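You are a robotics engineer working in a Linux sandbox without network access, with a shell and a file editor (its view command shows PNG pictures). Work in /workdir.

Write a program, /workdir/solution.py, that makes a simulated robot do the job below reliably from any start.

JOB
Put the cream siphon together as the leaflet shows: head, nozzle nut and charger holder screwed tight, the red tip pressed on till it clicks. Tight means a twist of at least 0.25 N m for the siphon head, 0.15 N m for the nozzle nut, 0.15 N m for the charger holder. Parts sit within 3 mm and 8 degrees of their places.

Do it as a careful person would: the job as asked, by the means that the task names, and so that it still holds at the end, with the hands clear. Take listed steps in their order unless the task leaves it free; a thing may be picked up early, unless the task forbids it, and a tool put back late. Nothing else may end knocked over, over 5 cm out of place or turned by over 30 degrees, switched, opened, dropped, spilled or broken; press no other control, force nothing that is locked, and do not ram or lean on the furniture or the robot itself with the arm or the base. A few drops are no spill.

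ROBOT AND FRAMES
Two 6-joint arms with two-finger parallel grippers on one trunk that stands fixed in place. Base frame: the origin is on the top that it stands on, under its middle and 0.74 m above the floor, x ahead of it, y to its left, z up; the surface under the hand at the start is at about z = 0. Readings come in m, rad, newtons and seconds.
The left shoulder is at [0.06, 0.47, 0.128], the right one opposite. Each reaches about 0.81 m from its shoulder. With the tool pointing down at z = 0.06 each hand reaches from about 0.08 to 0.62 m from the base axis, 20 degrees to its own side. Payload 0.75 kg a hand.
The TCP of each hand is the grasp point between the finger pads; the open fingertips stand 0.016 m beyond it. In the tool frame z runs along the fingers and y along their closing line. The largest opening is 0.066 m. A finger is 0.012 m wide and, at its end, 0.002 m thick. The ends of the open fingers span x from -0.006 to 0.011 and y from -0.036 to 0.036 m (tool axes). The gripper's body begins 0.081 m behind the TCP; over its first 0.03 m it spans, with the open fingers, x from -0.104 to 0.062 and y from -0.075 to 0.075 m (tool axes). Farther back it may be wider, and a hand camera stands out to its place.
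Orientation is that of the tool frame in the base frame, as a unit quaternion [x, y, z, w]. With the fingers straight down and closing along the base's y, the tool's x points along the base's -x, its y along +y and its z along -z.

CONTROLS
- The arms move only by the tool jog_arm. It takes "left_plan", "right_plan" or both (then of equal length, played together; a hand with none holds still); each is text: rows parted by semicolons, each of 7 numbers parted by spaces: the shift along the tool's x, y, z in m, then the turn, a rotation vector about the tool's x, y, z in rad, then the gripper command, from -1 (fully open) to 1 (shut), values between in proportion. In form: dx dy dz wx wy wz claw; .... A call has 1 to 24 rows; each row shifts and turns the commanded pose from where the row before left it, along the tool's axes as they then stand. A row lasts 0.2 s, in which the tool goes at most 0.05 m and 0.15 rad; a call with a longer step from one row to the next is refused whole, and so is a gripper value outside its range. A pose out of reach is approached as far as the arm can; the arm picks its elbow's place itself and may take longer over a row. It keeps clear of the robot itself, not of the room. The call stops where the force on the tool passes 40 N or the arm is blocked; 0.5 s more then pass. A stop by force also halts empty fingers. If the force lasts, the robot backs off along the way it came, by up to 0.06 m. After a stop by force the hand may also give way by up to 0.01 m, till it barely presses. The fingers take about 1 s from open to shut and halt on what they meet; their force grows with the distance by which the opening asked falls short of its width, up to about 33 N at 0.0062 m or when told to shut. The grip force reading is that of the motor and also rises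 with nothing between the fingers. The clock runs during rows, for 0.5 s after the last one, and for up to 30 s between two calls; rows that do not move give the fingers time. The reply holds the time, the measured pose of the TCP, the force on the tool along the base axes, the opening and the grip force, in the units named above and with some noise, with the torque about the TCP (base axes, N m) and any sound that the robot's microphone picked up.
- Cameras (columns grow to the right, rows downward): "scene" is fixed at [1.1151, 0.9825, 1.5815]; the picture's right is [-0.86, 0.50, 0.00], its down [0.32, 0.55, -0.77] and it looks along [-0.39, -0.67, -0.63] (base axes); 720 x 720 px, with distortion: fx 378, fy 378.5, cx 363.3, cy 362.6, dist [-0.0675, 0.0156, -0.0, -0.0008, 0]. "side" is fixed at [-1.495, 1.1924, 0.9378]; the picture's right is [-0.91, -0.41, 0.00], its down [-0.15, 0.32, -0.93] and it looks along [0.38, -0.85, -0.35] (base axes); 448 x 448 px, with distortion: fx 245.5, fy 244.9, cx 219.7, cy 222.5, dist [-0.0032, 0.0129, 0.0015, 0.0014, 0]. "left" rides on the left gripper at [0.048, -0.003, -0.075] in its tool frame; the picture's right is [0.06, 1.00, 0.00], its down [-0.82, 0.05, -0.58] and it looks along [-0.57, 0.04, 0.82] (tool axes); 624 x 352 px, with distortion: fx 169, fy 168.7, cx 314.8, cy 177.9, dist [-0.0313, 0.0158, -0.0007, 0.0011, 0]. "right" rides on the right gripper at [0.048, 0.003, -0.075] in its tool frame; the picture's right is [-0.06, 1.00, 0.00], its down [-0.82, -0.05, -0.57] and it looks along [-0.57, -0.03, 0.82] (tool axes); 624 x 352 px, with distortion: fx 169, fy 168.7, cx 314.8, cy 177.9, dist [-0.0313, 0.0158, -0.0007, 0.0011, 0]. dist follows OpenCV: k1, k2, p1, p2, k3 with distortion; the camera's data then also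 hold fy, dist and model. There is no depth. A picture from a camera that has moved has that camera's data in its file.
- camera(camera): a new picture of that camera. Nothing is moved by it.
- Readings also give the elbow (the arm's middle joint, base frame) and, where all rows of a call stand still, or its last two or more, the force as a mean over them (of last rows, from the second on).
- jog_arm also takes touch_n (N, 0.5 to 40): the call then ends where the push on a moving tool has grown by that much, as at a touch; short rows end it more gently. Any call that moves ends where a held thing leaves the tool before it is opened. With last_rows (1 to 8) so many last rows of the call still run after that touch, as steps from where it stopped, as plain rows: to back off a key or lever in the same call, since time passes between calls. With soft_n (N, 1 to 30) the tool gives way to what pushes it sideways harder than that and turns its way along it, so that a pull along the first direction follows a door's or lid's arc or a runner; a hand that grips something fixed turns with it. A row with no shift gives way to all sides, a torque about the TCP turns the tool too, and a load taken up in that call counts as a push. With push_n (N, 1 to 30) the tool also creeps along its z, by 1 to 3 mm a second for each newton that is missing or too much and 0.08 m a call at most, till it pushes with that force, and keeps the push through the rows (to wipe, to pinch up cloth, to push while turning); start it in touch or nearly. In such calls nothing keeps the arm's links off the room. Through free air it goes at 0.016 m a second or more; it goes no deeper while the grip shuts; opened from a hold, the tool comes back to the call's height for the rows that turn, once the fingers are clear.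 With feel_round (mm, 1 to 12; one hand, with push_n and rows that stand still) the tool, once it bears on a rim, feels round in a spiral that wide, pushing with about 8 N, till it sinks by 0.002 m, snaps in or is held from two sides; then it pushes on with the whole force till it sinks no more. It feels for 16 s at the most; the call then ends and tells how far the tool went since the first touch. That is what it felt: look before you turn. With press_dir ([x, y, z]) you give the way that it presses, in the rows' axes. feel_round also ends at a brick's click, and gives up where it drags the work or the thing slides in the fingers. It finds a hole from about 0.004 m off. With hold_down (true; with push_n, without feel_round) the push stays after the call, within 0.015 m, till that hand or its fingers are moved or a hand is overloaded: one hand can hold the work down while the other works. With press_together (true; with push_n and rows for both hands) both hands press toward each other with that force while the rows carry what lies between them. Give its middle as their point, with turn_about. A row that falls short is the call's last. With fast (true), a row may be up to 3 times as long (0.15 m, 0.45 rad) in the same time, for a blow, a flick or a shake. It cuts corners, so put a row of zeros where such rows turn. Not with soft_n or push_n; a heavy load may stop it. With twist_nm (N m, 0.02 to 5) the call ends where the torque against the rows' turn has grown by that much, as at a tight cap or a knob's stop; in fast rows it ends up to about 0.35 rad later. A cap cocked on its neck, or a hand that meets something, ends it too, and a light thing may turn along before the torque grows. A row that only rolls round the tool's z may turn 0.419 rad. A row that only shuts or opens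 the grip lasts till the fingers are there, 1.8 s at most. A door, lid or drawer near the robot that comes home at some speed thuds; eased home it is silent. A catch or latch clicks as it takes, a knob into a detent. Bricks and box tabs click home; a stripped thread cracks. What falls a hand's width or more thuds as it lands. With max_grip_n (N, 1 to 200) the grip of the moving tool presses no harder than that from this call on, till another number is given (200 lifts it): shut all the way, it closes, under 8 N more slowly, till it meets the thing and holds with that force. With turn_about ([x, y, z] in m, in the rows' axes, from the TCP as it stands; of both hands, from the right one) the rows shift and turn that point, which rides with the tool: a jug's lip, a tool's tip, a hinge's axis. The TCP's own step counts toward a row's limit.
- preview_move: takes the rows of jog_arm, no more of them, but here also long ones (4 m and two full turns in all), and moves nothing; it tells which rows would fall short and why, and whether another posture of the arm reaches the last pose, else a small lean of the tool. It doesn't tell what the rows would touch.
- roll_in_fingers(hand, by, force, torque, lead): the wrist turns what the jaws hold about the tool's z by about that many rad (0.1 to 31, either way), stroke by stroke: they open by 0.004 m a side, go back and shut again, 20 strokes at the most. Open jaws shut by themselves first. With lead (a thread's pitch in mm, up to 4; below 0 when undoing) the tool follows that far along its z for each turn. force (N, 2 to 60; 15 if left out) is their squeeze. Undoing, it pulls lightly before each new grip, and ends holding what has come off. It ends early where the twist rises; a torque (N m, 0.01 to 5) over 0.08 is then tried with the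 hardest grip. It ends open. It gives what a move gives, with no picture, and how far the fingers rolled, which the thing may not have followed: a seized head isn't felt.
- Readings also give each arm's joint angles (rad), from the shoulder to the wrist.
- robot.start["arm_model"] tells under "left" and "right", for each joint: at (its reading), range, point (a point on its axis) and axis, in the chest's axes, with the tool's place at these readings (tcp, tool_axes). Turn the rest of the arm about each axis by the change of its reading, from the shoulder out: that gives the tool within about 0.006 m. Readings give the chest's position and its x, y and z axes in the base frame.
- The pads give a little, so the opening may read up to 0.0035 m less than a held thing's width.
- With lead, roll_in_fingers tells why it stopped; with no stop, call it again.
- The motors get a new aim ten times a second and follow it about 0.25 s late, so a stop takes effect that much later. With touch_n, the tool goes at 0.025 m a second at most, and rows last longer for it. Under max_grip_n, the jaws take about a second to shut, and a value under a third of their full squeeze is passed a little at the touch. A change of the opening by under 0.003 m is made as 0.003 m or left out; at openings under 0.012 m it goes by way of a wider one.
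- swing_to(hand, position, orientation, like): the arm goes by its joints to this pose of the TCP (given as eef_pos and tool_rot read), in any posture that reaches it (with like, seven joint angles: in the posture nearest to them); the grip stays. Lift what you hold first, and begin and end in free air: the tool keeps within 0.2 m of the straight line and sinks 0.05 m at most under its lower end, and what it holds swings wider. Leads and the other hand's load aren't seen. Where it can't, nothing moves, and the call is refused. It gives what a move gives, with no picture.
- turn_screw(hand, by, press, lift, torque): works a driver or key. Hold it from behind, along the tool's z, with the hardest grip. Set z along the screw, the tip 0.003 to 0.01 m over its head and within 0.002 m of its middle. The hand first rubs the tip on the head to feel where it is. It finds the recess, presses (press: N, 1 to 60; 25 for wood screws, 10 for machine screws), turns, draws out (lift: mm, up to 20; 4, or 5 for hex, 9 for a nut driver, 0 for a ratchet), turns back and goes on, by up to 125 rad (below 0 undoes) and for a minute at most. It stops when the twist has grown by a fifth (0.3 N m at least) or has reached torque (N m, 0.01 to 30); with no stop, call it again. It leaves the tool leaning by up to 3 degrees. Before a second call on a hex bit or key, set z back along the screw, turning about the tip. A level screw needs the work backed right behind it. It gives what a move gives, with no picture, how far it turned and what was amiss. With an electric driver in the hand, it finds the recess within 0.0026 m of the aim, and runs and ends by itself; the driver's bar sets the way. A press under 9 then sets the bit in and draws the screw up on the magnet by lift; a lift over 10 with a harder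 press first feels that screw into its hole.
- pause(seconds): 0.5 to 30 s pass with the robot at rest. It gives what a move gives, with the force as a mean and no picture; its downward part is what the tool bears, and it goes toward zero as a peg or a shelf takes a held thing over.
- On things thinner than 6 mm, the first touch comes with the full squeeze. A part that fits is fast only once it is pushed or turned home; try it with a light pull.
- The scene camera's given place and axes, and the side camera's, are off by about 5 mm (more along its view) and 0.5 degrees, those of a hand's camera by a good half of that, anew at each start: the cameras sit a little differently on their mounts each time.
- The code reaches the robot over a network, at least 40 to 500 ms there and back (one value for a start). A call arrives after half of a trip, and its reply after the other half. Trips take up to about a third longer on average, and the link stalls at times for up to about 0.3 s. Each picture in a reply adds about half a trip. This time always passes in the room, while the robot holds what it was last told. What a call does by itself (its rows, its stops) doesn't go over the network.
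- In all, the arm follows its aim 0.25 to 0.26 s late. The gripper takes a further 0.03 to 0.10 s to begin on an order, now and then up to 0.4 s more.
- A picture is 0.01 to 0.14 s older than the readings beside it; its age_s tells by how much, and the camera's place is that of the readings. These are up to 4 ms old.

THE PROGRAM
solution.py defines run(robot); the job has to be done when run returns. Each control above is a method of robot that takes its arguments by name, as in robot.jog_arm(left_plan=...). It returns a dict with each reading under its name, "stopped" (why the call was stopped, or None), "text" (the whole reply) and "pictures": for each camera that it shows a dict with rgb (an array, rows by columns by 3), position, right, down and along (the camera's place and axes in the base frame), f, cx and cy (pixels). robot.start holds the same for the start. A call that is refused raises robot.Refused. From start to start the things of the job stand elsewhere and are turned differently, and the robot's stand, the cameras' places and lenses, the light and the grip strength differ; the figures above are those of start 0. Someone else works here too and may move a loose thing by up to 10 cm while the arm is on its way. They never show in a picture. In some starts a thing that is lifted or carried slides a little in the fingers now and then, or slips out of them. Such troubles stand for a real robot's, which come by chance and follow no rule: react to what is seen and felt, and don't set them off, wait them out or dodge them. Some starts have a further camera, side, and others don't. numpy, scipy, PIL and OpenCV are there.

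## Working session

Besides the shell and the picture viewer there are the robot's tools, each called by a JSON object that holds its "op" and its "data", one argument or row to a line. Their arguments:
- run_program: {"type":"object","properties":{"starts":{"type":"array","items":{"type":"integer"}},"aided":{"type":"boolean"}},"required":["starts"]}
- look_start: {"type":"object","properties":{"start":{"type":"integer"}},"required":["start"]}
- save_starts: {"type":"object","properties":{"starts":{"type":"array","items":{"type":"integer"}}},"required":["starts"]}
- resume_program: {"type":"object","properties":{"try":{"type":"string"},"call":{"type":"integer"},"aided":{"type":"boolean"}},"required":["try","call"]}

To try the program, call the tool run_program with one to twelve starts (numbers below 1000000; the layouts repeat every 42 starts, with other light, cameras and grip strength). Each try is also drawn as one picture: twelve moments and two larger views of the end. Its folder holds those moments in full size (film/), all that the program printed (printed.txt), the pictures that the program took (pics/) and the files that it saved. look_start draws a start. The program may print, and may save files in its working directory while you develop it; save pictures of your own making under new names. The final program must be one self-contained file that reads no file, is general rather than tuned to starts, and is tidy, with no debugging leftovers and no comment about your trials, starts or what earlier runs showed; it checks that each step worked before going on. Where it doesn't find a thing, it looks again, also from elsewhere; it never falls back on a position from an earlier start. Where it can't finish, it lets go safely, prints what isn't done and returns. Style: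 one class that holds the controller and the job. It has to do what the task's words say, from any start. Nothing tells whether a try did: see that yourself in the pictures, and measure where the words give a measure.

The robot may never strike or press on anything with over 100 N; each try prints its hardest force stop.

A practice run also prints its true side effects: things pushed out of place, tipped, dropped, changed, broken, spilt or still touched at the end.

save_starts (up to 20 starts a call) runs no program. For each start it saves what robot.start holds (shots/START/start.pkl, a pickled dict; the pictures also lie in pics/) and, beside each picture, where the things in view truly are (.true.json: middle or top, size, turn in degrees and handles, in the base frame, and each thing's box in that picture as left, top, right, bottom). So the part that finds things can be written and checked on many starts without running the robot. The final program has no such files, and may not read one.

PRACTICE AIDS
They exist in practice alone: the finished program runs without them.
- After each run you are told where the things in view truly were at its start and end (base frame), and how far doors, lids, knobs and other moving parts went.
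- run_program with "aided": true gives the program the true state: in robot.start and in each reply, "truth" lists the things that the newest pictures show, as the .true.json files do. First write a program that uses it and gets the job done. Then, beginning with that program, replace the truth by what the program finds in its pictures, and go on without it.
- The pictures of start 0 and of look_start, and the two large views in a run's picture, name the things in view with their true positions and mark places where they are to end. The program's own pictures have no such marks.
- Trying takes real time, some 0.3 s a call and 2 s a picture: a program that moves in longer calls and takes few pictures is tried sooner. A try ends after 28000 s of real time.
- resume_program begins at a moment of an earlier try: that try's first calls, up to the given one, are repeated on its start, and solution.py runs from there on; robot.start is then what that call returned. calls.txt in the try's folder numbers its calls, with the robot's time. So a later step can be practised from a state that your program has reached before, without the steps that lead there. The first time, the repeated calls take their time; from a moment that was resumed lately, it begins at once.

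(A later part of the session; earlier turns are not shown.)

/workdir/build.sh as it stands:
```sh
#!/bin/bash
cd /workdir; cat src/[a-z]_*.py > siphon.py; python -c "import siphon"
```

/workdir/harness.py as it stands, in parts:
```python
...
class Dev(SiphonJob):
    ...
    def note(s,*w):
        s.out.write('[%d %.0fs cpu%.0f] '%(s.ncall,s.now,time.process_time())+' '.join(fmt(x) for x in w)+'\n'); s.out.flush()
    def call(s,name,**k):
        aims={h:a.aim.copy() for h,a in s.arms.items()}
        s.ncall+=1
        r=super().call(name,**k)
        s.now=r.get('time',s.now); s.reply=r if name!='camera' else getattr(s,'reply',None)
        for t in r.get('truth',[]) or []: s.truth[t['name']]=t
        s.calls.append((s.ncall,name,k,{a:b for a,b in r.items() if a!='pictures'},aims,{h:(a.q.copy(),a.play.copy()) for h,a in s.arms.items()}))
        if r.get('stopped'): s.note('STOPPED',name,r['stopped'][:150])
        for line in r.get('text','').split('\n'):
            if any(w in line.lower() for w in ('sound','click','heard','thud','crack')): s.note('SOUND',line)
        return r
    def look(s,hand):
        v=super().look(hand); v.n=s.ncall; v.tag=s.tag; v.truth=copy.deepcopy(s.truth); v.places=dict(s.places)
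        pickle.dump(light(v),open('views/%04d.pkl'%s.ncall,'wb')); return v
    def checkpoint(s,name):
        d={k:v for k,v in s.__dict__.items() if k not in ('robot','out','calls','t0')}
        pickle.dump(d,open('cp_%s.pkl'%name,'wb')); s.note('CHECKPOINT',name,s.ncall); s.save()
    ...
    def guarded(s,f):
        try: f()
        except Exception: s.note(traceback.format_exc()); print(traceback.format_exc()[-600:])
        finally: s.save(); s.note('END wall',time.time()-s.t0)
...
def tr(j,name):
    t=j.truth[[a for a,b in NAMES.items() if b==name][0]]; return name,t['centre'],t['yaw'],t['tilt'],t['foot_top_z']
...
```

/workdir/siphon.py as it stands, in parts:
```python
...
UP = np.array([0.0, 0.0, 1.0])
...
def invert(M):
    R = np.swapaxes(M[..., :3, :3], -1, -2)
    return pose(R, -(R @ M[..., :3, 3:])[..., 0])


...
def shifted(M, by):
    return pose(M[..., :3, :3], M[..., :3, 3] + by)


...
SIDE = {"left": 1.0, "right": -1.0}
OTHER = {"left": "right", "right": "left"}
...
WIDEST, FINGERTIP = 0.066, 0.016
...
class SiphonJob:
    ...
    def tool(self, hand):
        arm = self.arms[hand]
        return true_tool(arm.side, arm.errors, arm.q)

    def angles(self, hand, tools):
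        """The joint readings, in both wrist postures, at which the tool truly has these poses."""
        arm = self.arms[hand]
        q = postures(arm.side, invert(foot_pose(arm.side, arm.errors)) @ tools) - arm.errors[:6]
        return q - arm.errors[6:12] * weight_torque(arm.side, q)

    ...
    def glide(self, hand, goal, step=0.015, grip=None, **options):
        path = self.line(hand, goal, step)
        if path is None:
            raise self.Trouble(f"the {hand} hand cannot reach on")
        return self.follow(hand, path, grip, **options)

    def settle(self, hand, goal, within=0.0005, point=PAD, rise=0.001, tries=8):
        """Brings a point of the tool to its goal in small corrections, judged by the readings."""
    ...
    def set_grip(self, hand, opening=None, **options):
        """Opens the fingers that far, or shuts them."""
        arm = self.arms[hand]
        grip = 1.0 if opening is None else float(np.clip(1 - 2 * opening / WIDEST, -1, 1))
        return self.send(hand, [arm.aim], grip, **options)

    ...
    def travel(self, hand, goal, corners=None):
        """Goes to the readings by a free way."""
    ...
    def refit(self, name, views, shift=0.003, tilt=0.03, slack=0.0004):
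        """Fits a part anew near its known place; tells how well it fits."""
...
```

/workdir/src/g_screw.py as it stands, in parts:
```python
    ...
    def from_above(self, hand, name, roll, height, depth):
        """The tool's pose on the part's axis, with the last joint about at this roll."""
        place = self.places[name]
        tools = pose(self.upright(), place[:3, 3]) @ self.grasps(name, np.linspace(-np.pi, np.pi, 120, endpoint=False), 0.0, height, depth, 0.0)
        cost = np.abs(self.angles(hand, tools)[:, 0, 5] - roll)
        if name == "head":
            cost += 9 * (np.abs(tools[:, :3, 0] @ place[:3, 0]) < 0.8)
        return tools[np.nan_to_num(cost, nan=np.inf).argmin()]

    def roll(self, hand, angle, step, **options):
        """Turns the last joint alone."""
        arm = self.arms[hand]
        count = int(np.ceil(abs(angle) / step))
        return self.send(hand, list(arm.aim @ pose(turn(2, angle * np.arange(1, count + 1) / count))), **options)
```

```bash
cd /workdir && grep -v "   settle" runs/013_start0/log.txt | cut -c1-260
```

```text
[237 461s cpu1] hold 0.6386 2 [ 1.16  0.55  1.92  0.05 -0.89  0.06]
[241 470s cpu1] refit built 0.6713 [-1.9566 -1.0795  1.8264]
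[243 472s cpu1] refit built 0.7017 [-0.3637 -0.3053 -0.3857]
[246 478s cpu1] holds 0.0592
[247 478s cpu1] CHECKPOINT held 247
[251 486s cpu1] refit head 0.695 [ 0.1575  0.2662 -1.2462]
[254 492s cpu1] grip 0.0595 -2.157
[254 492s cpu1] CHECKPOINT grip0 254
[257 495s cpu1] q6 -2.941 z 166.6 [-0.24, 0.29, 0.03] [0.6, 0.6, -0.7] [0.07, -0.18, -0.12] ('head', [0.318, 0.129, 0.166], 120.0, 0, [0.143, 0.189]) ([0.313, 0.138, 0.08], 128.0)
[259 497s cpu1] q6 -3.051 z 166.7 [-0.23, 0.28, 0.05] [1.5, -0.2, 0.5] [0.08, -0.14, -0.09] ('head', [0.317, 0.128, 0.166], 114.0, 0, [0.143, 0.189]) ([0.313, 0.138, 0.08], 128.0)
[261 499s cpu1] q6 -3.054 z 166.5 [-0.11, 0.56, 0.1] [2.6, -0.4, 9.6] [0.08, -0.15, -0.09] ('head', [0.317, 0.128, 0.166], 113.0, 0, [0.143, 0.189]) ([0.313, 0.138, 0.08], 128.0)
[263 500s cpu1] q6 -3.055 z 166.5 [-0.4, 0.33, 0.07] [1.2, 3.5, 5.6] [0.02, -0.14, -0.09] ('head', [0.317, 0.128, 0.166], 113.0, 0, [0.143, 0.189]) ([0.313, 0.138, 0.08], 128.0)
[265 502s cpu1] q6 -3.055 z 166.2 [-0.2, 0.56, 0.07] [5.3, -0.1, 8.4] [0.09, -0.14, -0.13] ('head', [0.317, 0.128, 0.166], 113.0, 0, [0.143, 0.19]) ([0.313, 0.138, 0.08], 128.0)
[267 504s cpu1] q6 -3.055 z 166.2 [-0.27, 0.59, 0.03] [4.3, 1.8, 4.9] [-0.13, -0.06, -0.11] ('head', [0.317, 0.128, 0.166], 113.0, 0, [0.143, 0.19]) ([0.313, 0.138, 0.08], 128.0)
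[269 505s cpu1] q6 -3.055 z 166.3 [-0.56, 0.5, 0.04] [3.0, 3.3, 2.1] [-0.13, -0.06, -0.04] ('head', [0.317, 0.128, 0.166], 113.0, 0, [0.143, 0.19]) ([0.313, 0.138, 0.08], 128.0)
[271 507s cpu1] q6 -3.055 z 166.1 [-0.57, 0.54, 0.04] [3.6, 5.1, 1.7] [-0.11, -0.05, -0.02] ('head', [0.316, 0.128, 0.167], 112.0, 1, [0.143, 0.19]) ([0.313, 0.138, 0.08], 128.0)
[273 509s cpu1] q6 -3.055 z 166.1 [-0.28, 0.53, 0.09] [5.8, 2.1, 6.6] [-0.11, -0.06, -0.02] ('head', [0.316, 0.128, 0.167], 112.0, 1, [0.143, 0.19]) ([0.313, 0.138, 0.08], 128.0)
[275 510s cpu1] q6 -3.056 z 166.1 [-0.6, 0.47, 0.04] [4.6, 5.6, 1.3] [-0.17, -0.04, 0.07] ('head', [0.316, 0.127, 0.167], 112.0, 1, [0.143, 0.19]) ([0.313, 0.138, 0.08], 127.0)
[277 512s cpu1] q6 -3.057 z 166 [-0.26, 0.58, 0.07] [8.2, 1.7, 8.4] [-0.04, -0.09, 0.02] ('head', [0.315, 0.127, 0.167], 111.0, 1, [0.143, 0.191]) ([0.313, 0.138, 0.081], 127.0)
[279 514s cpu1] q6 -3.056 z 165.9 [-0.4, 0.63, 0.06] [7.9, 3.3, 7.6] [-0.14, -0.07, 0.0] ('head', [0.315, 0.127, 0.167], 111.0, 1, [0.143, 0.191]) ([0.313, 0.138, 0.081], 127.0)
[281 515s cpu1] q6 -3.055 z 166 [-0.37, 0.65, 0.07] [8.5, 2.1, 10.0] [-0.16, -0.13, 0.03] ('head', [0.315, 0.127, 0.167], 111.0, 1, [0.143, 0.191]) ([0.313, 0.138, 0.081], 127.0)
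[283 517s cpu1] q6 -3.055 z 166 [-0.3, 0.57, 0.06] [8.3, 3.5, 9.6] [-0.13, -0.1, 0.06] ('head', [0.315, 0.127, 0.167], 111.0, 1, [0.143, 0.191]) ([0.313, 0.138, 0.081], 127.0)
[285 519s cpu1] q6 -3.055 z 165.9 [-0.37, 0.63, 0.1] [8.9, 4.0, 9.5] [-0.17, -0.12, 0.05] ('head', [0.314, 0.127, 0.167], 111.0, 2, [0.143, 0.191]) ([0.313, 0.138, 0.081], 127.0)
[287 520s cpu1] q6 -3.055 z 166 [-0.5, 0.37, 0.07] [6.8, 7.7, 7.6] [-0.14, -0.13, 0.0] ('head', [0.314, 0.127, 0.167], 110.0, 2, [0.143, 0.191]) ([0.313, 0.138, 0.081], 127.0)
[289 522s cpu1] q6 -3.053 z 166 [-0.51, 0.47, 0.05] [8.4, 6.2, 8.6] [-0.16, -0.05, 0.1] ('head', [0.314, 0.127, 0.167], 110.0, 2, [0.143, 0.191]) ([0.312, 0.138, 0.081], 127.0)
[291 524s cpu1] q6 -3.055 z 165.9 [-0.51, 0.45, 0.07] [8.5, 7.3, 7.8] [-0.19, -0.1, 0.05] ('head', [0.313, 0.126, 0.167], 110.0, 2, [0.143, 0.192]) ([0.312, 0.138, 0.081], 127.0)
[293 525s cpu2] q6 -3.055 z 166.1 [-0.45, 0.47, 0.03] [10.4, 7.0, 10.2] [-0.19, -0.13, 0.08] ('head', [0.313, 0.126, 0.167], 110.0, 3, [0.142, 0.192]) ([0.312, 0.138, 0.081], 127.0)
[295 527s cpu2] q6 -3.055 z 166.1 [-0.34, 0.28, 0.06] [10.0, 7.0, 8.2] [-0.18, -0.15, 0.01] ('head', [0.313, 0.126, 0.167], 109.0, 3, [0.142, 0.192]) ([0.312, 0.138, 0.081], 127.0)
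[297 528s cpu2] q6 -3.055 z 166.1 [-0.12, 0.22, 0.07] [11.2, 4.9, 9.6] [-0.26, -0.09, 0.06] ('head', [0.311, 0.125, 0.167], 109.0, 3, [0.142, 0.193]) ([0.312, 0.138, 0.082], 127.0)
[299 530s cpu2] q6 -3.056 z 166.2 [0.28, 0.03, 0.07] [12.2, 0.5, 12.5] [-0.12, -0.15, -0.09] ('head', [0.309, 0.123, 0.168], 109.0, 4, [0.141, 0.194]) ([0.31, 0.137, 0.082], 130.0)
[301 532s cpu2] q6 -3.056 z 166.2 [0.04, -0.04, 0.06] [10.2, 3.6, 10.7] [-0.1, -0.06, -0.03] ('head', [0.309, 0.122, 0.168], 109.0, 4, [0.141, 0.194]) ([0.31, 0.137, 0.082], 130.0)
[303 534s cpu2] q6 -3.056 z 166.3 [-0.23, -0.06, 0.05] [9.0, 6.3, 5.1] [-0.26, -0.1, 0.02] ('head', [0.308, 0.122, 0.168], 108.0, 5, [0.141, 0.195]) ([0.309, 0.137, 0.082], 130.0)
[305 535s cpu2] q6 -3.056 z 166.2 [-0.12, 0.03, 0.06] [10.8, 5.3, 8.2] [-0.14, -0.15, -0.01] ('head', [0.307, 0.122, 0.168], 108.0, 5, [0.141, 0.195]) ([0.309, 0.137, 0.082], 130.0)
[307 537s cpu2] q6 -3.056 z 166.3 [-0.26, 0.1, 0.05] [10.6, 6.1, 10.0] [-0.28, -0.17, 0.04] ('head', [0.306, 0.121, 0.168], 108.0, 5, [0.141, 0.195]) ([0.308, 0.137, 0.082], 131.0)
[309 539s cpu2] q6 -3.056 z 166.4 [-0.05, 0.2, 0.06] [12.1, 4.0, 12.1] [-0.25, -0.18, 0.0] ('head', [0.305, 0.121, 0.168], 108.0, 6, [0.14, 0.195]) ([0.308, 0.137, 0.083], 131.0)
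[311 540s cpu2] q6 -3.055 z 166.6 [0.03, 0.23, 0.1] [13.0, 2.4, 13.5] [-0.23, -0.26, 0.0] ('head', [0.304, 0.121, 0.168], 107.0, 6, [0.14, 0.196]) ([0.308, 0.137, 0.083], 131.0)
[313 542s cpu2] q6 -3.056 z 166.6 [0.35, -0.03, 0.1] [13.0, 2.3, 14.6] [-0.21, -0.24, -0.05] ('head', [0.303, 0.12, 0.168], 107.0, 7, [0.14, 0.196]) ([0.307, 0.137, 0.083], 132.0)
[315 544s cpu2] q6 -3.059 z 166.7 [-0.07, -0.14, 0.05] [11.4, 5.9, 9.1] [-0.26, -0.22, -0.02] ('head', [0.303, 0.119, 0.168], 107.0, 7, [0.14, 0.196]) ([0.306, 0.137, 0.083], 132.0)
[317 545s cpu2] q6 -3.058 z 166.7 [-0.03, 0.29, 0.06] [15.1, 3.1, 14.3] [-0.21, -0.38, -0.01] ('head', [0.302, 0.12, 0.168], 106.0, 7, [0.139, 0.197]) ([0.306, 0.137, 0.083], 133.0)
[319 547s cpu2] q6 -3.058 z 166.8 [-0.17, 0.11, 0.07] [12.4, 6.4, 10.0] [-0.19, -0.31, 0.0] ('head', [0.301, 0.119, 0.168], 106.0, 7, [0.139, 0.197]) ([0.306, 0.137, 0.083], 133.0)
[321 549s cpu2] q6 -3.058 z 166.8 [-0.24, 0.2, 0.03] [13.5, 7.4, 10.7] [-0.14, -0.44, -0.07] ('head', [0.301, 0.119, 0.168], 106.0, 7, [0.139, 0.197]) ([0.306, 0.137, 0.083], 133.0)
[323 550s cpu2] q6 -3.058 z 167 [0.21, -0.23, 0.07] [11.7, 4.7, 8.4] [-0.28, -0.23, -0.06] ('head', [0.299, 0.117, 0.168], 106.0, 8, [0.138, 0.198]) ([0.304, 0.137, 0.084], 134.0)
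[325 552s cpu2] q6 -3.058 z 166.8 [0.21, 0.11, 0.11] [14.6, 2.2, 14.4] [-0.3, -0.37, -0.07] ('head', [0.298, 0.117, 0.168], 105.0, 9, [0.138, 0.198]) ([0.304, 0.137, 0.084], 134.0)
[327 554s cpu2] q6 -3.057 z 166.8 [0.21, -0.04, 0.02] [14.4, 3.5, 14.2] [-0.15, -0.41, 0.06] ('head', [0.298, 0.117, 0.168], 105.0, 9, [0.138, 0.198]) ([0.304, 0.136, 0.084], 134.0)
[329 555s cpu2] q6 -3.056 z 167.1 [0.21, 0.03, 0.11] [14.8, 2.4, 14.6] [-0.19, -0.47, 0.01] ('head', [0.296, 0.116, 0.168], 105.0, 9, [0.138, 0.198]) ([0.303, 0.136, 0.084], 134.0)
[331 557s cpu2] q6 -3.056 z 167 [0.29, 0.03, 0.07] [14.6, 3.5, 15.0] [-0.11, -0.55, 0.04] ('head', [0.295, 0.115, 0.168], 105.0, 10, [0.137, 0.199]) ([0.303, 0.136, 0.084], 133.0)
[333 558s cpu2] q6 -3.06 z 166.9 [0.39, -0.23, 0.11] [15.3, 2.0, 15.4] [-0.09, -0.47, -0.02] ('head', [0.295, 0.115, 0.168], 104.0, 10, [0.137, 0.199]) ([0.302, 0.136, 0.084], 133.0)
[335 560s cpu2] q6 -3.062 z 167 [0.17, -0.21, 0.03] [14.9, 3.7, 14.2] [-0.08, -0.49, 0.0] ('head', [0.294, 0.115, 0.168], 104.0, 10, [0.137, 0.199]) ([0.302, 0.136, 0.084], 132.0)
[337 562s cpu2] q6 -3.061 z 167 [0.04, -0.02, 0.04] [15.5, 2.4, 15.1] [-0.25, -0.48, 0.07] ('head', [0.293, 0.115, 0.168], 104.0, 11, [0.137, 0.199]) ([0.302, 0.136, 0.084], 132.0)
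[339 564s cpu2] q6 -3.061 z 167 [0.27, -0.06, 0.13] [16.2, 1.4, 16.5] [-0.28, -0.45, -0.1] ('head', [0.292, 0.114, 0.168], 104.0, 11, [0.137, 0.199]) ([0.301, 0.136, 0.084], 132.0)
[341 565s cpu2] q6 -3.06 z 167.1 [0.2, -0.15, 0.04] [15.5, 4.8, 11.9] [-0.12, -0.58, -0.11] ('head', [0.291, 0.114, 0.168], 103.0, 11, [0.136, 0.2]) ([0.301, 0.135, 0.084], 131.0)
[343 567s cpu2] q6 -3.056 z 166.8 [0.3, -0.11, 0.09] [17.3, 1.2, 16.1] [-0.09, -0.56, -0.12] ('head', [0.29, 0.113, 0.168], 103.0, 12, [0.136, 0.2]) ([0.3, 0.135, 0.085], 131.0)
[345 569s cpu2] q6 -3.058 z 166.8 [0.36, -0.18, 0.13] [16.8, 0.6, 15.9] [-0.1, -0.61, -0.1] ('head', [0.289, 0.112, 0.168], 103.0, 12, [0.135, 0.2]) ([0.3, 0.135, 0.085], 131.0)
[347 570s cpu2] q6 -3.058 z 166.7 [0.15, -0.14, 0.07] [17.5, 3.1, 15.4] [-0.07, -0.69, -0.14] ('head', [0.288, 0.112, 0.168], 103.0, 12, [0.135, 0.2]) ([0.299, 0.135, 0.085], 131.0)
[349 572s cpu2] q6 -3.057 z 166.6 [0.35, -0.18, 0.1] [18.3, 0.3, 17.7] [-0.11, -0.67, -0.17] ('head', [0.288, 0.112, 0.168], 103.0, 13, [0.135, 0.2]) ([0.299, 0.135, 0.085], 131.0)
[351 574s cpu2] q6 -3.056 z 166.8 [0.21, -0.18, 0.07] [17.4, 2.3, 14.5] [-0.13, -0.65, -0.14] ('head', [0.287, 0.111, 0.168], 102.0, 13, [0.134, 0.201]) ([0.298, 0.135, 0.085], 131.0)
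[353 575s cpu2] q6 -3.054 z 166.7 [0.16, -0.12, 0.07] [18.4, 1.0, 16.1] [-0.12, -0.7, -0.13] ('head', [0.286, 0.111, 0.167], 102.0, 14, [0.134, 0.201]) ([0.298, 0.135, 0.085], 131.0)
[355 577s cpu2] q6 -3.055 z 166.7 [-0.06, -0.34, 0.0] [17.8, 4.9, 10.7] [-0.39, -0.62, -0.16] ('head', [0.285, 0.111, 0.167], 102.0, 14, [0.134, 0.201]) ([0.297, 0.135, 0.085], 131.0)
[357 579s cpu2] q6 -3.059 z 166.7 [0.0, -0.29, 0.04] [17.4, 6.2, 10.7] [-0.12, -0.67, -0.22] ('head', [0.284, 0.11, 0.167], 102.0, 14, [0.134, 0.201]) ([0.297, 0.135, 0.085], 131.0)
[359 580s cpu2] q6 -3.059 z 166.6 [0.3, -0.15, 0.11] [18.4, 1.0, 18.2] [-0.1, -0.83, -0.2] ('head', [0.282, 0.11, 0.167], 101.0, 15, [0.133, 0.201]) ([0.296, 0.135, 0.085], 131.0)
[361 582s cpu2] q6 -3.058 z 166.5 [0.06, -0.29, 0.05] [17.7, 4.0, 12.9] [-0.12, -0.83, -0.23] ('head', [0.282, 0.109, 0.167], 101.0, 15, [0.132, 0.202]) ([0.295, 0.135, 0.085], 131.0)
[363 584s cpu2] q6 -3.059 z 166.5 [0.04, -0.28, 0.02] [18.5, 4.3, 12.7] [-0.09, -0.82, -0.2] ('head', [0.281, 0.109, 0.167], 101.0, 15, [0.132, 0.202]) ([0.295, 0.135, 0.085], 130.0)
[365 585s cpu2] q6 -3.058 z 166.4 [0.21, -0.15, 0.07] [20.2, 0.7, 18.0] [-0.11, -0.87, -0.23] ('head', [0.28, 0.108, 0.167], 101.0, 16, [0.132, 0.202]) ([0.294, 0.135, 0.085], 130.0)
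[367 587s cpu2] q6 -3.058 z 166.5 [0.18, -0.15, 0.04] [19.6, 1.3, 18.6] [-0.12, -0.88, -0.22] ('head', [0.279, 0.108, 0.167], 100.0, 16, [0.131, 0.202]) ([0.294, 0.135, 0.086], 130.0)
[369 589s cpu2] q6 -3.057 z 166 [0.29, -0.2, 0.1] [18.5, 0.1, 20.3] [-0.07, -0.91, -0.27] ('head', [0.278, 0.108, 0.166], 100.0, 16, [0.131, 0.202]) ([0.293, 0.135, 0.086], 130.0)
[371 590s cpu2] q6 -3.058 z 165.9 [-0.04, -0.23, -0.06] [19.0, 3.6, 16.7] [-0.11, -0.87, -0.24] ('head', [0.277, 0.107, 0.166], 100.0, 17, [0.13, 0.202]) ([0.293, 0.135, 0.086], 130.0)
[373 592s cpu2] q6 -3.058 z 166 [0.01, -0.26, -0.05] [19.0, 2.9, 16.9] [-0.03, -0.89, -0.2] ('head', [0.277, 0.107, 0.166], 100.0, 17, [0.13, 0.202]) ([0.292, 0.135, 0.086], 129.0)
[375 594s cpu3] q6 -3.061 z 165.9 [0.07, -0.35, 0.03] [19.6, 4.1, 15.0] [-0.06, -0.82, -0.28] ('head', [0.276, 0.107, 0.166], 100.0, 17, [0.13, 0.202]) ([0.292, 0.135, 0.086], 129.0)
[377 595s cpu3] q6 -3.06 z 166 [0.24, -0.03, 0.13] [20.8, 1.5, 19.7] [-0.12, -1.0, -0.34] ('head', [0.274, 0.107, 0.166], 99.0, 18, [0.129, 0.203]) ([0.291, 0.135, 0.086], 129.0)
[379 597s cpu3] q6 -3.058 z 165.6 [-0.08, -0.08, 0.04] [20.8, 3.2, 17.9] [-0.11, -0.99, -0.25] ('head', [0.273, 0.107, 0.166], 99.0, 18, [0.129, 0.203]) ([0.291, 0.135, 0.086], 129.0)
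[381 598s cpu3] q6 -3.055 z 165.4 [0.02, 0.01, 0.07] [20.9, 2.7, 20.4] [-0.12, -1.01, -0.28] ('head', [0.273, 0.106, 0.166], 99.0, 19, [0.128, 0.203]) ([0.291, 0.136, 0.086], 129.0)
[383 600s cpu3] q6 -3.058 z 165.2 [0.22, -0.16, 0.06] [20.4, 2.3, 20.1] [-0.07, -1.01, -0.24] ('head', [0.271, 0.106, 0.165], 99.0, 19, [0.128, 0.203]) ([0.29, 0.136, 0.086], 128.0)
[385 602s cpu3] q6 -3.059 z 164.7 [0.34, -0.32, -0.02] [19.3, 0.9, 18.3] [-0.07, -0.96, -0.25] ('head', [0.269, 0.105, 0.165], 99.0, 20, [0.127, 0.203]) ([0.289, 0.135, 0.086], 126.0)
[387 604s cpu3] q6 -3.058 z 164.2 [0.4, -0.39, 0.05] [20.8, -0.3, 18.4] [-0.12, -0.96, -0.3] ('head', [0.268, 0.104, 0.165], 99.0, 21, [0.126, 0.203]) ([0.289, 0.135, 0.086], 125.0)
[389 605s cpu3] q6 -3.065 z 164.2 [0.14, -0.48, -0.07] [19.5, 1.1, 17.5] [-0.13, -0.93, -0.29] ('head', [0.266, 0.104, 0.164], 98.0, 21, [0.126, 0.203]) ([0.288, 0.134, 0.086], 123.0)
[391 607s cpu3] q6 -3.063 z 164 [0.35, -0.34, 0.0] [21.0, -1.6, 20.8] [-0.1, -1.04, -0.31] ('head', [0.265, 0.103, 0.164], 98.0, 22, [0.125, 0.203]) ([0.288, 0.134, 0.086], 122.0)
[393 608s cpu3] q6 -3.062 z 163.9 [0.17, -0.45, -0.05] [20.3, 0.2, 18.7] [-0.09, -1.02, -0.37] ('head', [0.264, 0.103, 0.164], 98.0, 22, [0.125, 0.203]) ([0.288, 0.134, 0.086], 122.0)
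[395 610s cpu3] q6 -3.065 z 163.9 [0.29, -0.44, 0.04] [21.3, 1.2, 17.8] [-0.1, -1.05, -0.38] ('head', [0.264, 0.103, 0.164], 98.0, 22, [0.125, 0.203]) ([0.287, 0.134, 0.086], 122.0)
[397 612s cpu3] q6 -3.061 z 163.2 [0.38, -0.46, 0.11] [21.5, -1.6, 21.0] [-0.12, -1.0, -0.49] ('head', [0.262, 0.102, 0.163], 98.0, 23, [0.124, 0.203]) ([0.286, 0.133, 0.086], 121.0)
[399 613s cpu3] q6 -3.058 z 163.2 [0.37, -0.51, 0.05] [21.3, -2.2, 20.4] [-0.11, -1.02, -0.49] ('head', [0.261, 0.102, 0.163], 98.0, 23, [0.123, 0.203]) ([0.286, 0.133, 0.086], 121.0)
[401 615s cpu3] q6 -3.059 z 163 [0.35, -0.52, 0.14] [21.8, -2.5, 20.8] [-0.13, -1.04, -0.49] ('head', [0.26, 0.101, 0.163], 98.0, 24, [0.123, 0.203]) ([0.285, 0.133, 0.086], 121.0)
[403 617s cpu3] q6 -3.059 z 162.6 [0.17, -0.5, 0.06] [20.4, -1.8, 18.4] [-0.13, -1.08, -0.54] ('head', [0.258, 0.101, 0.162], 97.0, 24, [0.122, 0.203]) ([0.285, 0.133, 0.086], 121.0)
[405 618s cpu3] q6 -3.058 z 162.5 [0.37, -0.47, 0.06] [21.1, -2.2, 20.1] [-0.15, -0.96, -0.54] ('head', [0.258, 0.101, 0.162], 97.0, 24, [0.122, 0.203]) ([0.284, 0.133, 0.086], 121.0)
[407 620s cpu3] q6 -3.059 z 162.3 [0.41, -0.45, 0.11] [20.9, -2.9, 21.9] [-0.1, -1.1, -0.6] ('head', [0.257, 0.101, 0.162], 97.0, 25, [0.121, 0.203]) ([0.284, 0.133, 0.086], 121.0)
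[409 622s cpu3] q6 -3.06 z 161.9 [0.16, -0.51, 0.07] [22.1, 0.2, 17.4] [-0.12, -1.06, -0.64] ('head', [0.256, 0.1, 0.162], 97.0, 25, [0.121, 0.203]) ([0.283, 0.133, 0.086], 121.0)
[411 623s cpu3] q6 -3.062 z 161.9 [0.19, -0.64, -0.07] [21.9, -1.8, 19.3] [-0.13, -1.06, -0.6] ('head', [0.255, 0.1, 0.161], 97.0, 25, [0.12, 0.203]) ([0.283, 0.133, 0.086], 121.0)
[413 625s cpu3] q6 -3.062 z 161.7 [0.15, -0.64, 0.01] [22.1, -0.7, 19.4] [-0.1, -1.01, -0.6] ('head', [0.254, 0.1, 0.161], 96.0, 26, [0.12, 0.202]) ([0.282, 0.133, 0.086], 120.0)
[415 627s cpu3] q6 -3.063 z 161 [0.29, -0.59, 0.05] [22.1, -2.7, 21.0] [-0.15, -1.08, -0.63] ('head', [0.252, 0.099, 0.16], 96.0, 26, [0.119, 0.202]) ([0.282, 0.133, 0.086], 120.0)
[417 628s cpu3] q6 -3.063 z 161.1 [0.47, -0.64, 0.09] [21.7, -4.1, 22.5] [-0.12, -1.07, -0.68] ('head', [0.252, 0.099, 0.16], 96.0, 27, [0.118, 0.202]) ([0.281, 0.133, 0.086], 120.0)
[419 630s cpu3] q6 -3.061 z 160.6 [0.43, -0.66, 0.08] [21.9, -4.5, 22.9] [-0.1, -1.12, -0.72] ('head', [0.251, 0.099, 0.16], 96.0, 27, [0.118, 0.202]) ([0.281, 0.133, 0.086], 120.0)
[421 632s cpu3] q6 -3.051 z 160.1 [0.19, -0.4, 0.11] [23.0, -3.7, 23.1] [0.05, -1.23, -0.76] ('head', [0.25, 0.099, 0.16], 96.0, 27, [0.117, 0.202]) ([0.28, 0.133, 0.086], 120.0)
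[423 633s cpu3] q6 -3.051 z 160.1 [0.03, -0.38, 0.1] [22.3, -2.0, 23.5] [0.4, -1.31, -0.72] ('head', [0.25, 0.099, 0.16], 96.0, 27, [0.117, 0.202]) ([0.28, 0.133, 0.086], 120.0)
[425 635s cpu3] q6 -3.048 z 160.5 [0.12, -0.45, 0.35] [24.3, -4.5, 23.0] [0.29, -1.37, -0.99] ('head', [0.249, 0.099, 0.159], 96.0, 28, [0.117, 0.202]) ([0.28, 0.133, 0.086], 120.0)
[427 637s cpu3] q6 -3.044 z 160.1 [-0.14, -0.16, 0.4] [22.8, -1.7, 24.0] [0.5, -1.59, -1.04] ('head', [0.248, 0.099, 0.159], 96.0, 28, [0.117, 0.202]) ([0.279, 0.133, 0.086], 120.0)
[429 638s cpu3] q6 -3.037 z 159.9 [-0.3, -0.06, 0.3] [24.3, 0.1, 25.0] [0.69, -1.72, -0.94] ('head', [0.247, 0.099, 0.159], 96.0, 28, [0.116, 0.202]) ([0.279, 0.133, 0.086], 120.0)
[431 640s cpu3] q6 -3.03 z 159.7 [-0.03, -0.03, 0.53] [24.5, -2.8, 25.7] [0.71, -1.84, -1.15] ('head', [0.246, 0.099, 0.159], 96.0, 28, [0.116, 0.202]) ([0.278, 0.134, 0.086], 120.0)
[433 642s cpu3] q6 -3.031 z 159.7 [-0.05, -0.08, 0.65] [24.5, -3.7, 25.3] [0.75, -1.9, -1.24] ('head', [0.246, 0.099, 0.159], 96.0, 28, [0.116, 0.202]) ([0.278, 0.134, 0.086], 120.0)
[435 643s cpu3] q6 -3.03 z 159.6 [-0.26, 0.08, 0.52] [24.9, -0.7, 23.9] [0.84, -1.88, -1.24] ('head', [0.246, 0.099, 0.159], 96.0, 28, [0.116, 0.202]) ([0.278, 0.134, 0.086], 120.0)
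[437 645s cpu3] q6 -3.028 z 159.3 [-0.2, 0.1, 0.76] [24.8, -3.4, 27.5] [0.83, -1.92, -1.32] ('head', [0.246, 0.099, 0.159], 96.0, 29, [0.116, 0.202]) ([0.278, 0.134, 0.086], 120.0)
[439 646s cpu3] q6 -3.024 z 159.2 [-0.19, 0.14, 0.76] [25.0, -3.3, 28.3] [0.97, -2.02, -1.38] ('head', [0.245, 0.1, 0.159], 96.0, 29, [0.116, 0.201]) ([0.277, 0.134, 0.086], 121.0)
[441 648s cpu3] q6 -3.019 z 159 [-0.39, 0.32, 0.77] [26.3, -2.9, 28.1] [1.02, -2.11, -1.42] ('head', [0.245, 0.1, 0.158], 96.0, 29, [0.115, 0.201]) ([0.277, 0.134, 0.086], 121.0)
[443 650s cpu3] q6 -3.017 z 158.9 [-0.29, 0.25, 0.79] [25.3, -2.9, 29.7] [1.13, -2.14, -1.44] ('head', [0.244, 0.1, 0.158], 96.0, 29, [0.115, 0.201]) ([0.277, 0.134, 0.086], 121.0)
[445 651s cpu3] q6 -3.01 z 158.8 [-0.39, 0.35, 0.86] [25.6, -4.2, 29.3] [1.15, -2.23, -1.6] ('head', [0.244, 0.1, 0.158], 97.0, 29, [0.115, 0.201]) ([0.276, 0.135, 0.086], 121.0)
[447 653s cpu3] q6 -3.008 z 159 [-0.53, 0.42, 0.84] [25.6, -3.1, 29.5] [1.21, -2.29, -1.58] ('head', [0.243, 0.1, 0.158], 97.0, 29, [0.115, 0.201]) ([0.276, 0.135, 0.086], 121.0)
[448 655s cpu3] STOPPED jog_arm stopped in row 2 (left hand): the force on the tool passed its limit at 40 N (the readings are from after the stop) (hand on the other arm); the comma
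[449 655s cpu3] q6 -2.998 z 158.7 [-0.24, 0.23, -0.08] [-2.0, 1.6, 4.9] [0.16, -0.16, -0.01] ('head', [0.243, 0.1, 0.158], 97.0, 29, [0.115, 0.201]) ([0.276, 0.135, 0.086], 121.0)
[449 655s cpu3] 517, 1.29, -3.0]
left_elbow: [0.0817, 0.374, 0.4169]
left hand out of reach, approached as far as the arm can: row 1 (row 1: joint 6 at its end (1 is at the shoulder); short by 0.001 m and 0.087 rad)
right_eef_pos: [0.2894, 0.1406, 0.1139]
right_tool_rot: [-0.41, 0.583, 0.388, 0.584]
right_ft_force: [-0.9, -3.0, 1.3]
right_moment: [0.16, -0.16, -0.01]
right_grip_width: 0.0574
right_grip_force: 33.4
right_joint angles: [1.216, 0.681, 0.0, 1.649, 0.021, -0.744, -0.042]
right_elbow: [0.142, -0.25, 0.3239]
left joints allow a turn about the tool's z of: [0.0, -5.934]
chest position: [-0.0, -0.0001, 0.128]
chest axes: [[1.0, 0.0, 0.0001], [0.0, 1.0, 0.0], [-0.0001, 0.0, 1.0]]
stops so far: 1, the hardest at 40 N
stopped in row 2 (left hand): the force on the tool passed its limit at 40 N (the readings are from after the stop) (hand on the other arm); the commanded pose is now the measured one
[449 655s cpu3] CHECKPOINT tight 449
[449 655s cpu3] END wall 894.4
```

```bash
cd /workdir && python - <<'E'
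s=open('src/g_screw.py').read()
s=s.replace("np.abs(self.angles(hand, tools)[:, 0, 5] - roll)","np.abs(SIDE[hand] * self.angles(hand, tools)[:, 0, 5] + roll)")
s=s.replace('''    def roll(self''','''    def rolled(self, hand):
        return -SIDE[hand] * self.arms[hand].q[5]

    def roll(self''')
open('src/g_screw.py','w').write(s)
E
./build.sh; cat >> harness.py <<'E'
def screw_test(j,name,height,depth,opening,twist,lift,strokes=6,force=200,chunk=1.2,step=0.1):
    hand=j.turner; arm=j.arms[hand]; j.tag='screw'; j.set_grip(hand,opening,max_grip_n=200)
    for stroke in range(strokes):
        goal=j.from_above(hand,name,-2.3,height,depth)
        j.travel(hand,j.angles(hand,shifted(goal,lift*UP))[0])
        v=j.look(hand); j.refit(name,[v],0.002,0.005,slack=0); goal=j.from_above(hand,name,j.rolled(hand),height,depth)
        j.glide(hand,shifted(goal,lift/2*UP),0.006); j.settle(hand,shifted(goal,lift/2*UP),0.001,rise=0.003)
        j.glide(hand,goal,0.006); j.settle(hand,goal,0.001,rise=0.002); j.set_grip(hand,max_grip_n=force); j.note('grip',arm.opening,j.rolled(hand))
        inhand=invert(j.tool(hand))@j.places[name]; j.checkpoint(name+'grip%d'%stroke)
        j.glide(hand,shifted(j.tool(hand),-0.002*UP))
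        for _ in range(8):
            if j.rolled(hand)>2.3: break
            r=j.roll(hand,min(chunk,2.4-j.rolled(hand)),step,twist_nm=twist); j.look(hand)
            j.note('roll',j.rolled(hand),'z',j.tool(hand)[2,3]*1000,r[hand+'_moment'],r[hand+'_ft_force'],r[OTHER[hand]+'_moment'][2],tr(j,name)[1:],tr(j,'bottle')[2])
            if r['stopped']: j.places[name]=j.tool(hand)@inhand; j.checkpoint(name+'tight'); return
        j.places[name]=j.tool(hand)@inhand
        j.set_grip(hand,opening); goal=shifted(j.tool(hand),lift*UP); j.glide(hand,goal,0.006); j.settle(hand,goal,0.005,rise=0.008); arm.strained=True
E
sed -i "s/r\['stopped'\]\[:150\]/r['stopped'][:250]/" harness.py
cat > solution.py <<'E'
import sys; sys.path.insert(0,'/workdir')
from harness import *
def run(robot):
    j=Dev(robot,'/workdir/runs/013_start0/cp_held.pkl')
    def job():
        screw_test(j,'head',0.015,0.008,WIDEST,0.4,0.045,4)
    j.guarded(job)
E
```

```text
(no output)
```

{"op": "resume_program", "data": {
  "try": "013_start0",
  "call": 247,
  "aided": true
}}

```text
start 0: the program ran to its end; ended at 628 s after 78 calls; force stops 0; side effects: cream bottle is still touched; picture: runs/014_start0/film.png
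truly, at the start (base frame, m): siphon bottle middle [0.345, 0.006, 0.08], turned 127.0 degrees; head gasket middle [0.459, 0.153, 0.016], turned -120.0 degrees; valve piston middle [0.177, 0.066, 0.013], turned 128.0 degrees; gas charger middle [0.367, -0.209, 0.042], turned -59.0 degrees; siphon head middle [0.236, 0.008, 0.033], turned -165.0 degrees; nozzle nut middle [0.22, -0.08, 0.022], turned -169.0 degrees; charger holder middle [0.347, -0.087, 0.024], turned -78.0 degrees; tulip tip middle [0.17, -0.073, 0.019], turned -107.0 degrees; siphon parts board middle [0.302, -0.035, 0.014], turned -106.0 degrees; siphon leaflet middle [0.597, -0.032, 0.133], turned -100.0 degrees
truly, at the end (base frame, m): siphon bottle middle [0.314, 0.138, 0.08], turned 128.0 degrees; gas charger middle [0.367, -0.209, 0.042], turned -59.0 degrees; siphon head middle [0.323, 0.142, 0.161], turned -156.0 degrees; nozzle nut middle [0.21, -0.18, 0.021], turned 154.0 degrees; charger holder middle [0.348, -0.091, 0.023], turned -81.0 degrees; siphon parts board middle [0.303, -0.035, 0.014], turned -106.0 degrees; siphon leaflet middle [0.597, -0.032, 0.133], turned -100.0 degrees; green staff t-shirt middle [0.458, 0.451, 0.04], its own corners (two of the hem, then the upper outer ends) [[0.504, 0.334, 0.002], [0.343, 0.486, 0.002], [0.345, 0.468, 0.019], [0.51, 0.444, 0.001]], the middle of its top edge [0.395, 0.518, 0.011], 14% lying open
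```

```bash
cd /workdir && grep -v "   settle" runs/014_start0/log.txt | cut -c1-300 | head -40
```

```text
[251 485s cpu0] refit head 0.6444 [ 0.2423  2.1811 -1.3088]
[254 490s cpu0] grip 0.0584 -1.292
[254 490s cpu0] CHECKPOINT headgrip0 254
[257 495s cpu0] roll -0.09554 z 165.4 [-0.11, -0.03, 0.05] [1.8, -3.9, -0.2] -0.08 ([0.314, 0.128, 0.166], 97.0, 0, [0.143, 0.19]) 128
[259 499s cpu1] roll 1.104 z 165.1 [0.12, 0.43, 0.03] [-0.1, -2.4, 2.1] -0.02 ([0.303, 0.134, 0.166], 28.0, 0, [0.143, 0.189]) 128
[261 502s cpu1] roll 2.306 z 165 [-0.03, 0.02, 0.08] [-0.9, -1.1, -0.2] -0.04 ([0.305, 0.145, 0.166], -41.0, 0, [0.142, 0.189]) 128
[267 518s cpu1] refit head 0.5893 [ 1.3773 -0.1631 -0.1625]
[273 528s cpu1] grip 0.0592 -2.698
[273 528s cpu1] CHECKPOINT headgrip1 273
[276 532s cpu1] roll -1.505 z 166.6 [0.01, 0.17, 0.11] [0.5, 1.8, 8.1] -0.09 ([0.317, 0.147, 0.165], -109.0, 0, [0.142, 0.188]) 128
[278 536s cpu1] roll -0.3055 z 165.8 [-0.06, 0.31, 0.06] [2.5, 0.3, 11.2] -0.15 ([0.324, 0.138, 0.165], -178.0, 0, [0.142, 0.188]) 128
[280 540s cpu1] roll 0.8972 z 165.6 [0.16, 0.46, 0.03] [2.3, -0.3, 8.8] -0.12 ([0.317, 0.128, 0.164], 113.0, 0, [0.141, 0.187]) 128
[282 544s cpu1] roll 2.094 z 165.4 [0.31, 0.22, 0.06] [2.5, -1.0, 5.1] -0.03 ([0.306, 0.131, 0.164], 44.0, 0, [0.141, 0.187]) 128
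[284 546s cpu1] roll 2.403 z 165.2 [0.09, 0.2, 0.09] [1.2, 1.3, 4.8] 0 ([0.304, 0.133, 0.164], 27.0, 0, [0.141, 0.187]) 128
[290 561s cpu1] refit head 0.6371 [-0.0978  0.3751  0.6303]
[293 567s cpu1] grip 0.0588 -1.979
[293 567s cpu1] CHECKPOINT headgrip2 293
[296 571s cpu1] roll -0.792 z 164.7 [-0.1, 0.17, 0.07] [3.8, -3.1, 14.1] -0.04 ([0.306, 0.145, 0.163], -41.0, 0, [0.14, 0.187]) 128
[298 575s cpu1] roll 0.4047 z 164.4 [-0.34, 0.68, 0.05] [2.5, 0.1, 8.0] -0.08 ([0.317, 0.147, 0.163], -110.0, 0, [0.14, 0.187]) 128
[300 579s cpu1] roll 1.611 z 164.1 [0.0, 0.15, 0.08] [-0.8, 1.0, 2.9] -0.11 ([0.323, 0.138, 0.163], -179.0, 0, [0.14, 0.186]) 128
[302 582s cpu1] roll 2.397 z 164 [0.07, 0.18, 0.04] [1.0, -0.6, 3.6] -0.01 ([0.32, 0.131, 0.163], 136.0, 0, [0.139, 0.186]) 128
[308 598s cpu1] refit head 0.5819 [ 0.1987 -0.012   0.0349]
[312 605s cpu1] grip 0.0588 -2.693
[312 605s cpu1] CHECKPOINT headgrip3 312
[315 609s cpu1] roll -1.503 z 162.9 [0.37, 0.24, 0.06] [2.9, -1.2, 6.3] -0.08 ([0.309, 0.129, 0.162], 67.0, 0, [0.139, 0.185]) 128
[317 613s cpu1] roll -0.3001 z 162.4 [-0.1, 0.32, 0.05] [4.3, -2.3, 8.6] -0.03 ([0.303, 0.138, 0.162], -2.0, 0, [0.139, 0.185]) 128
[319 617s cpu1] roll 0.8996 z 162 [0.09, 0.41, 0.02] [0.5, 0.4, 6.2] -0.08 ([0.31, 0.148, 0.161], -70.0, 0, [0.138, 0.185]) 128
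[321 621s cpu1] roll 2.097 z 161.7 [0.15, 0.07, 0.06] [0.7, 1.2, 3.2] -0.02 ([0.321, 0.145, 0.161], -139.0, 0, [0.138, 0.184]) 128
[323 623s cpu1] roll 2.398 z 161.7 [-0.24, 0.08, 0.05] [2.0, -0.8, 1.8] 0 ([0.323, 0.142, 0.161], -156.0, 0, [0.138, 0.184]) 128
[325 628s cpu1] END wall 586.7
```

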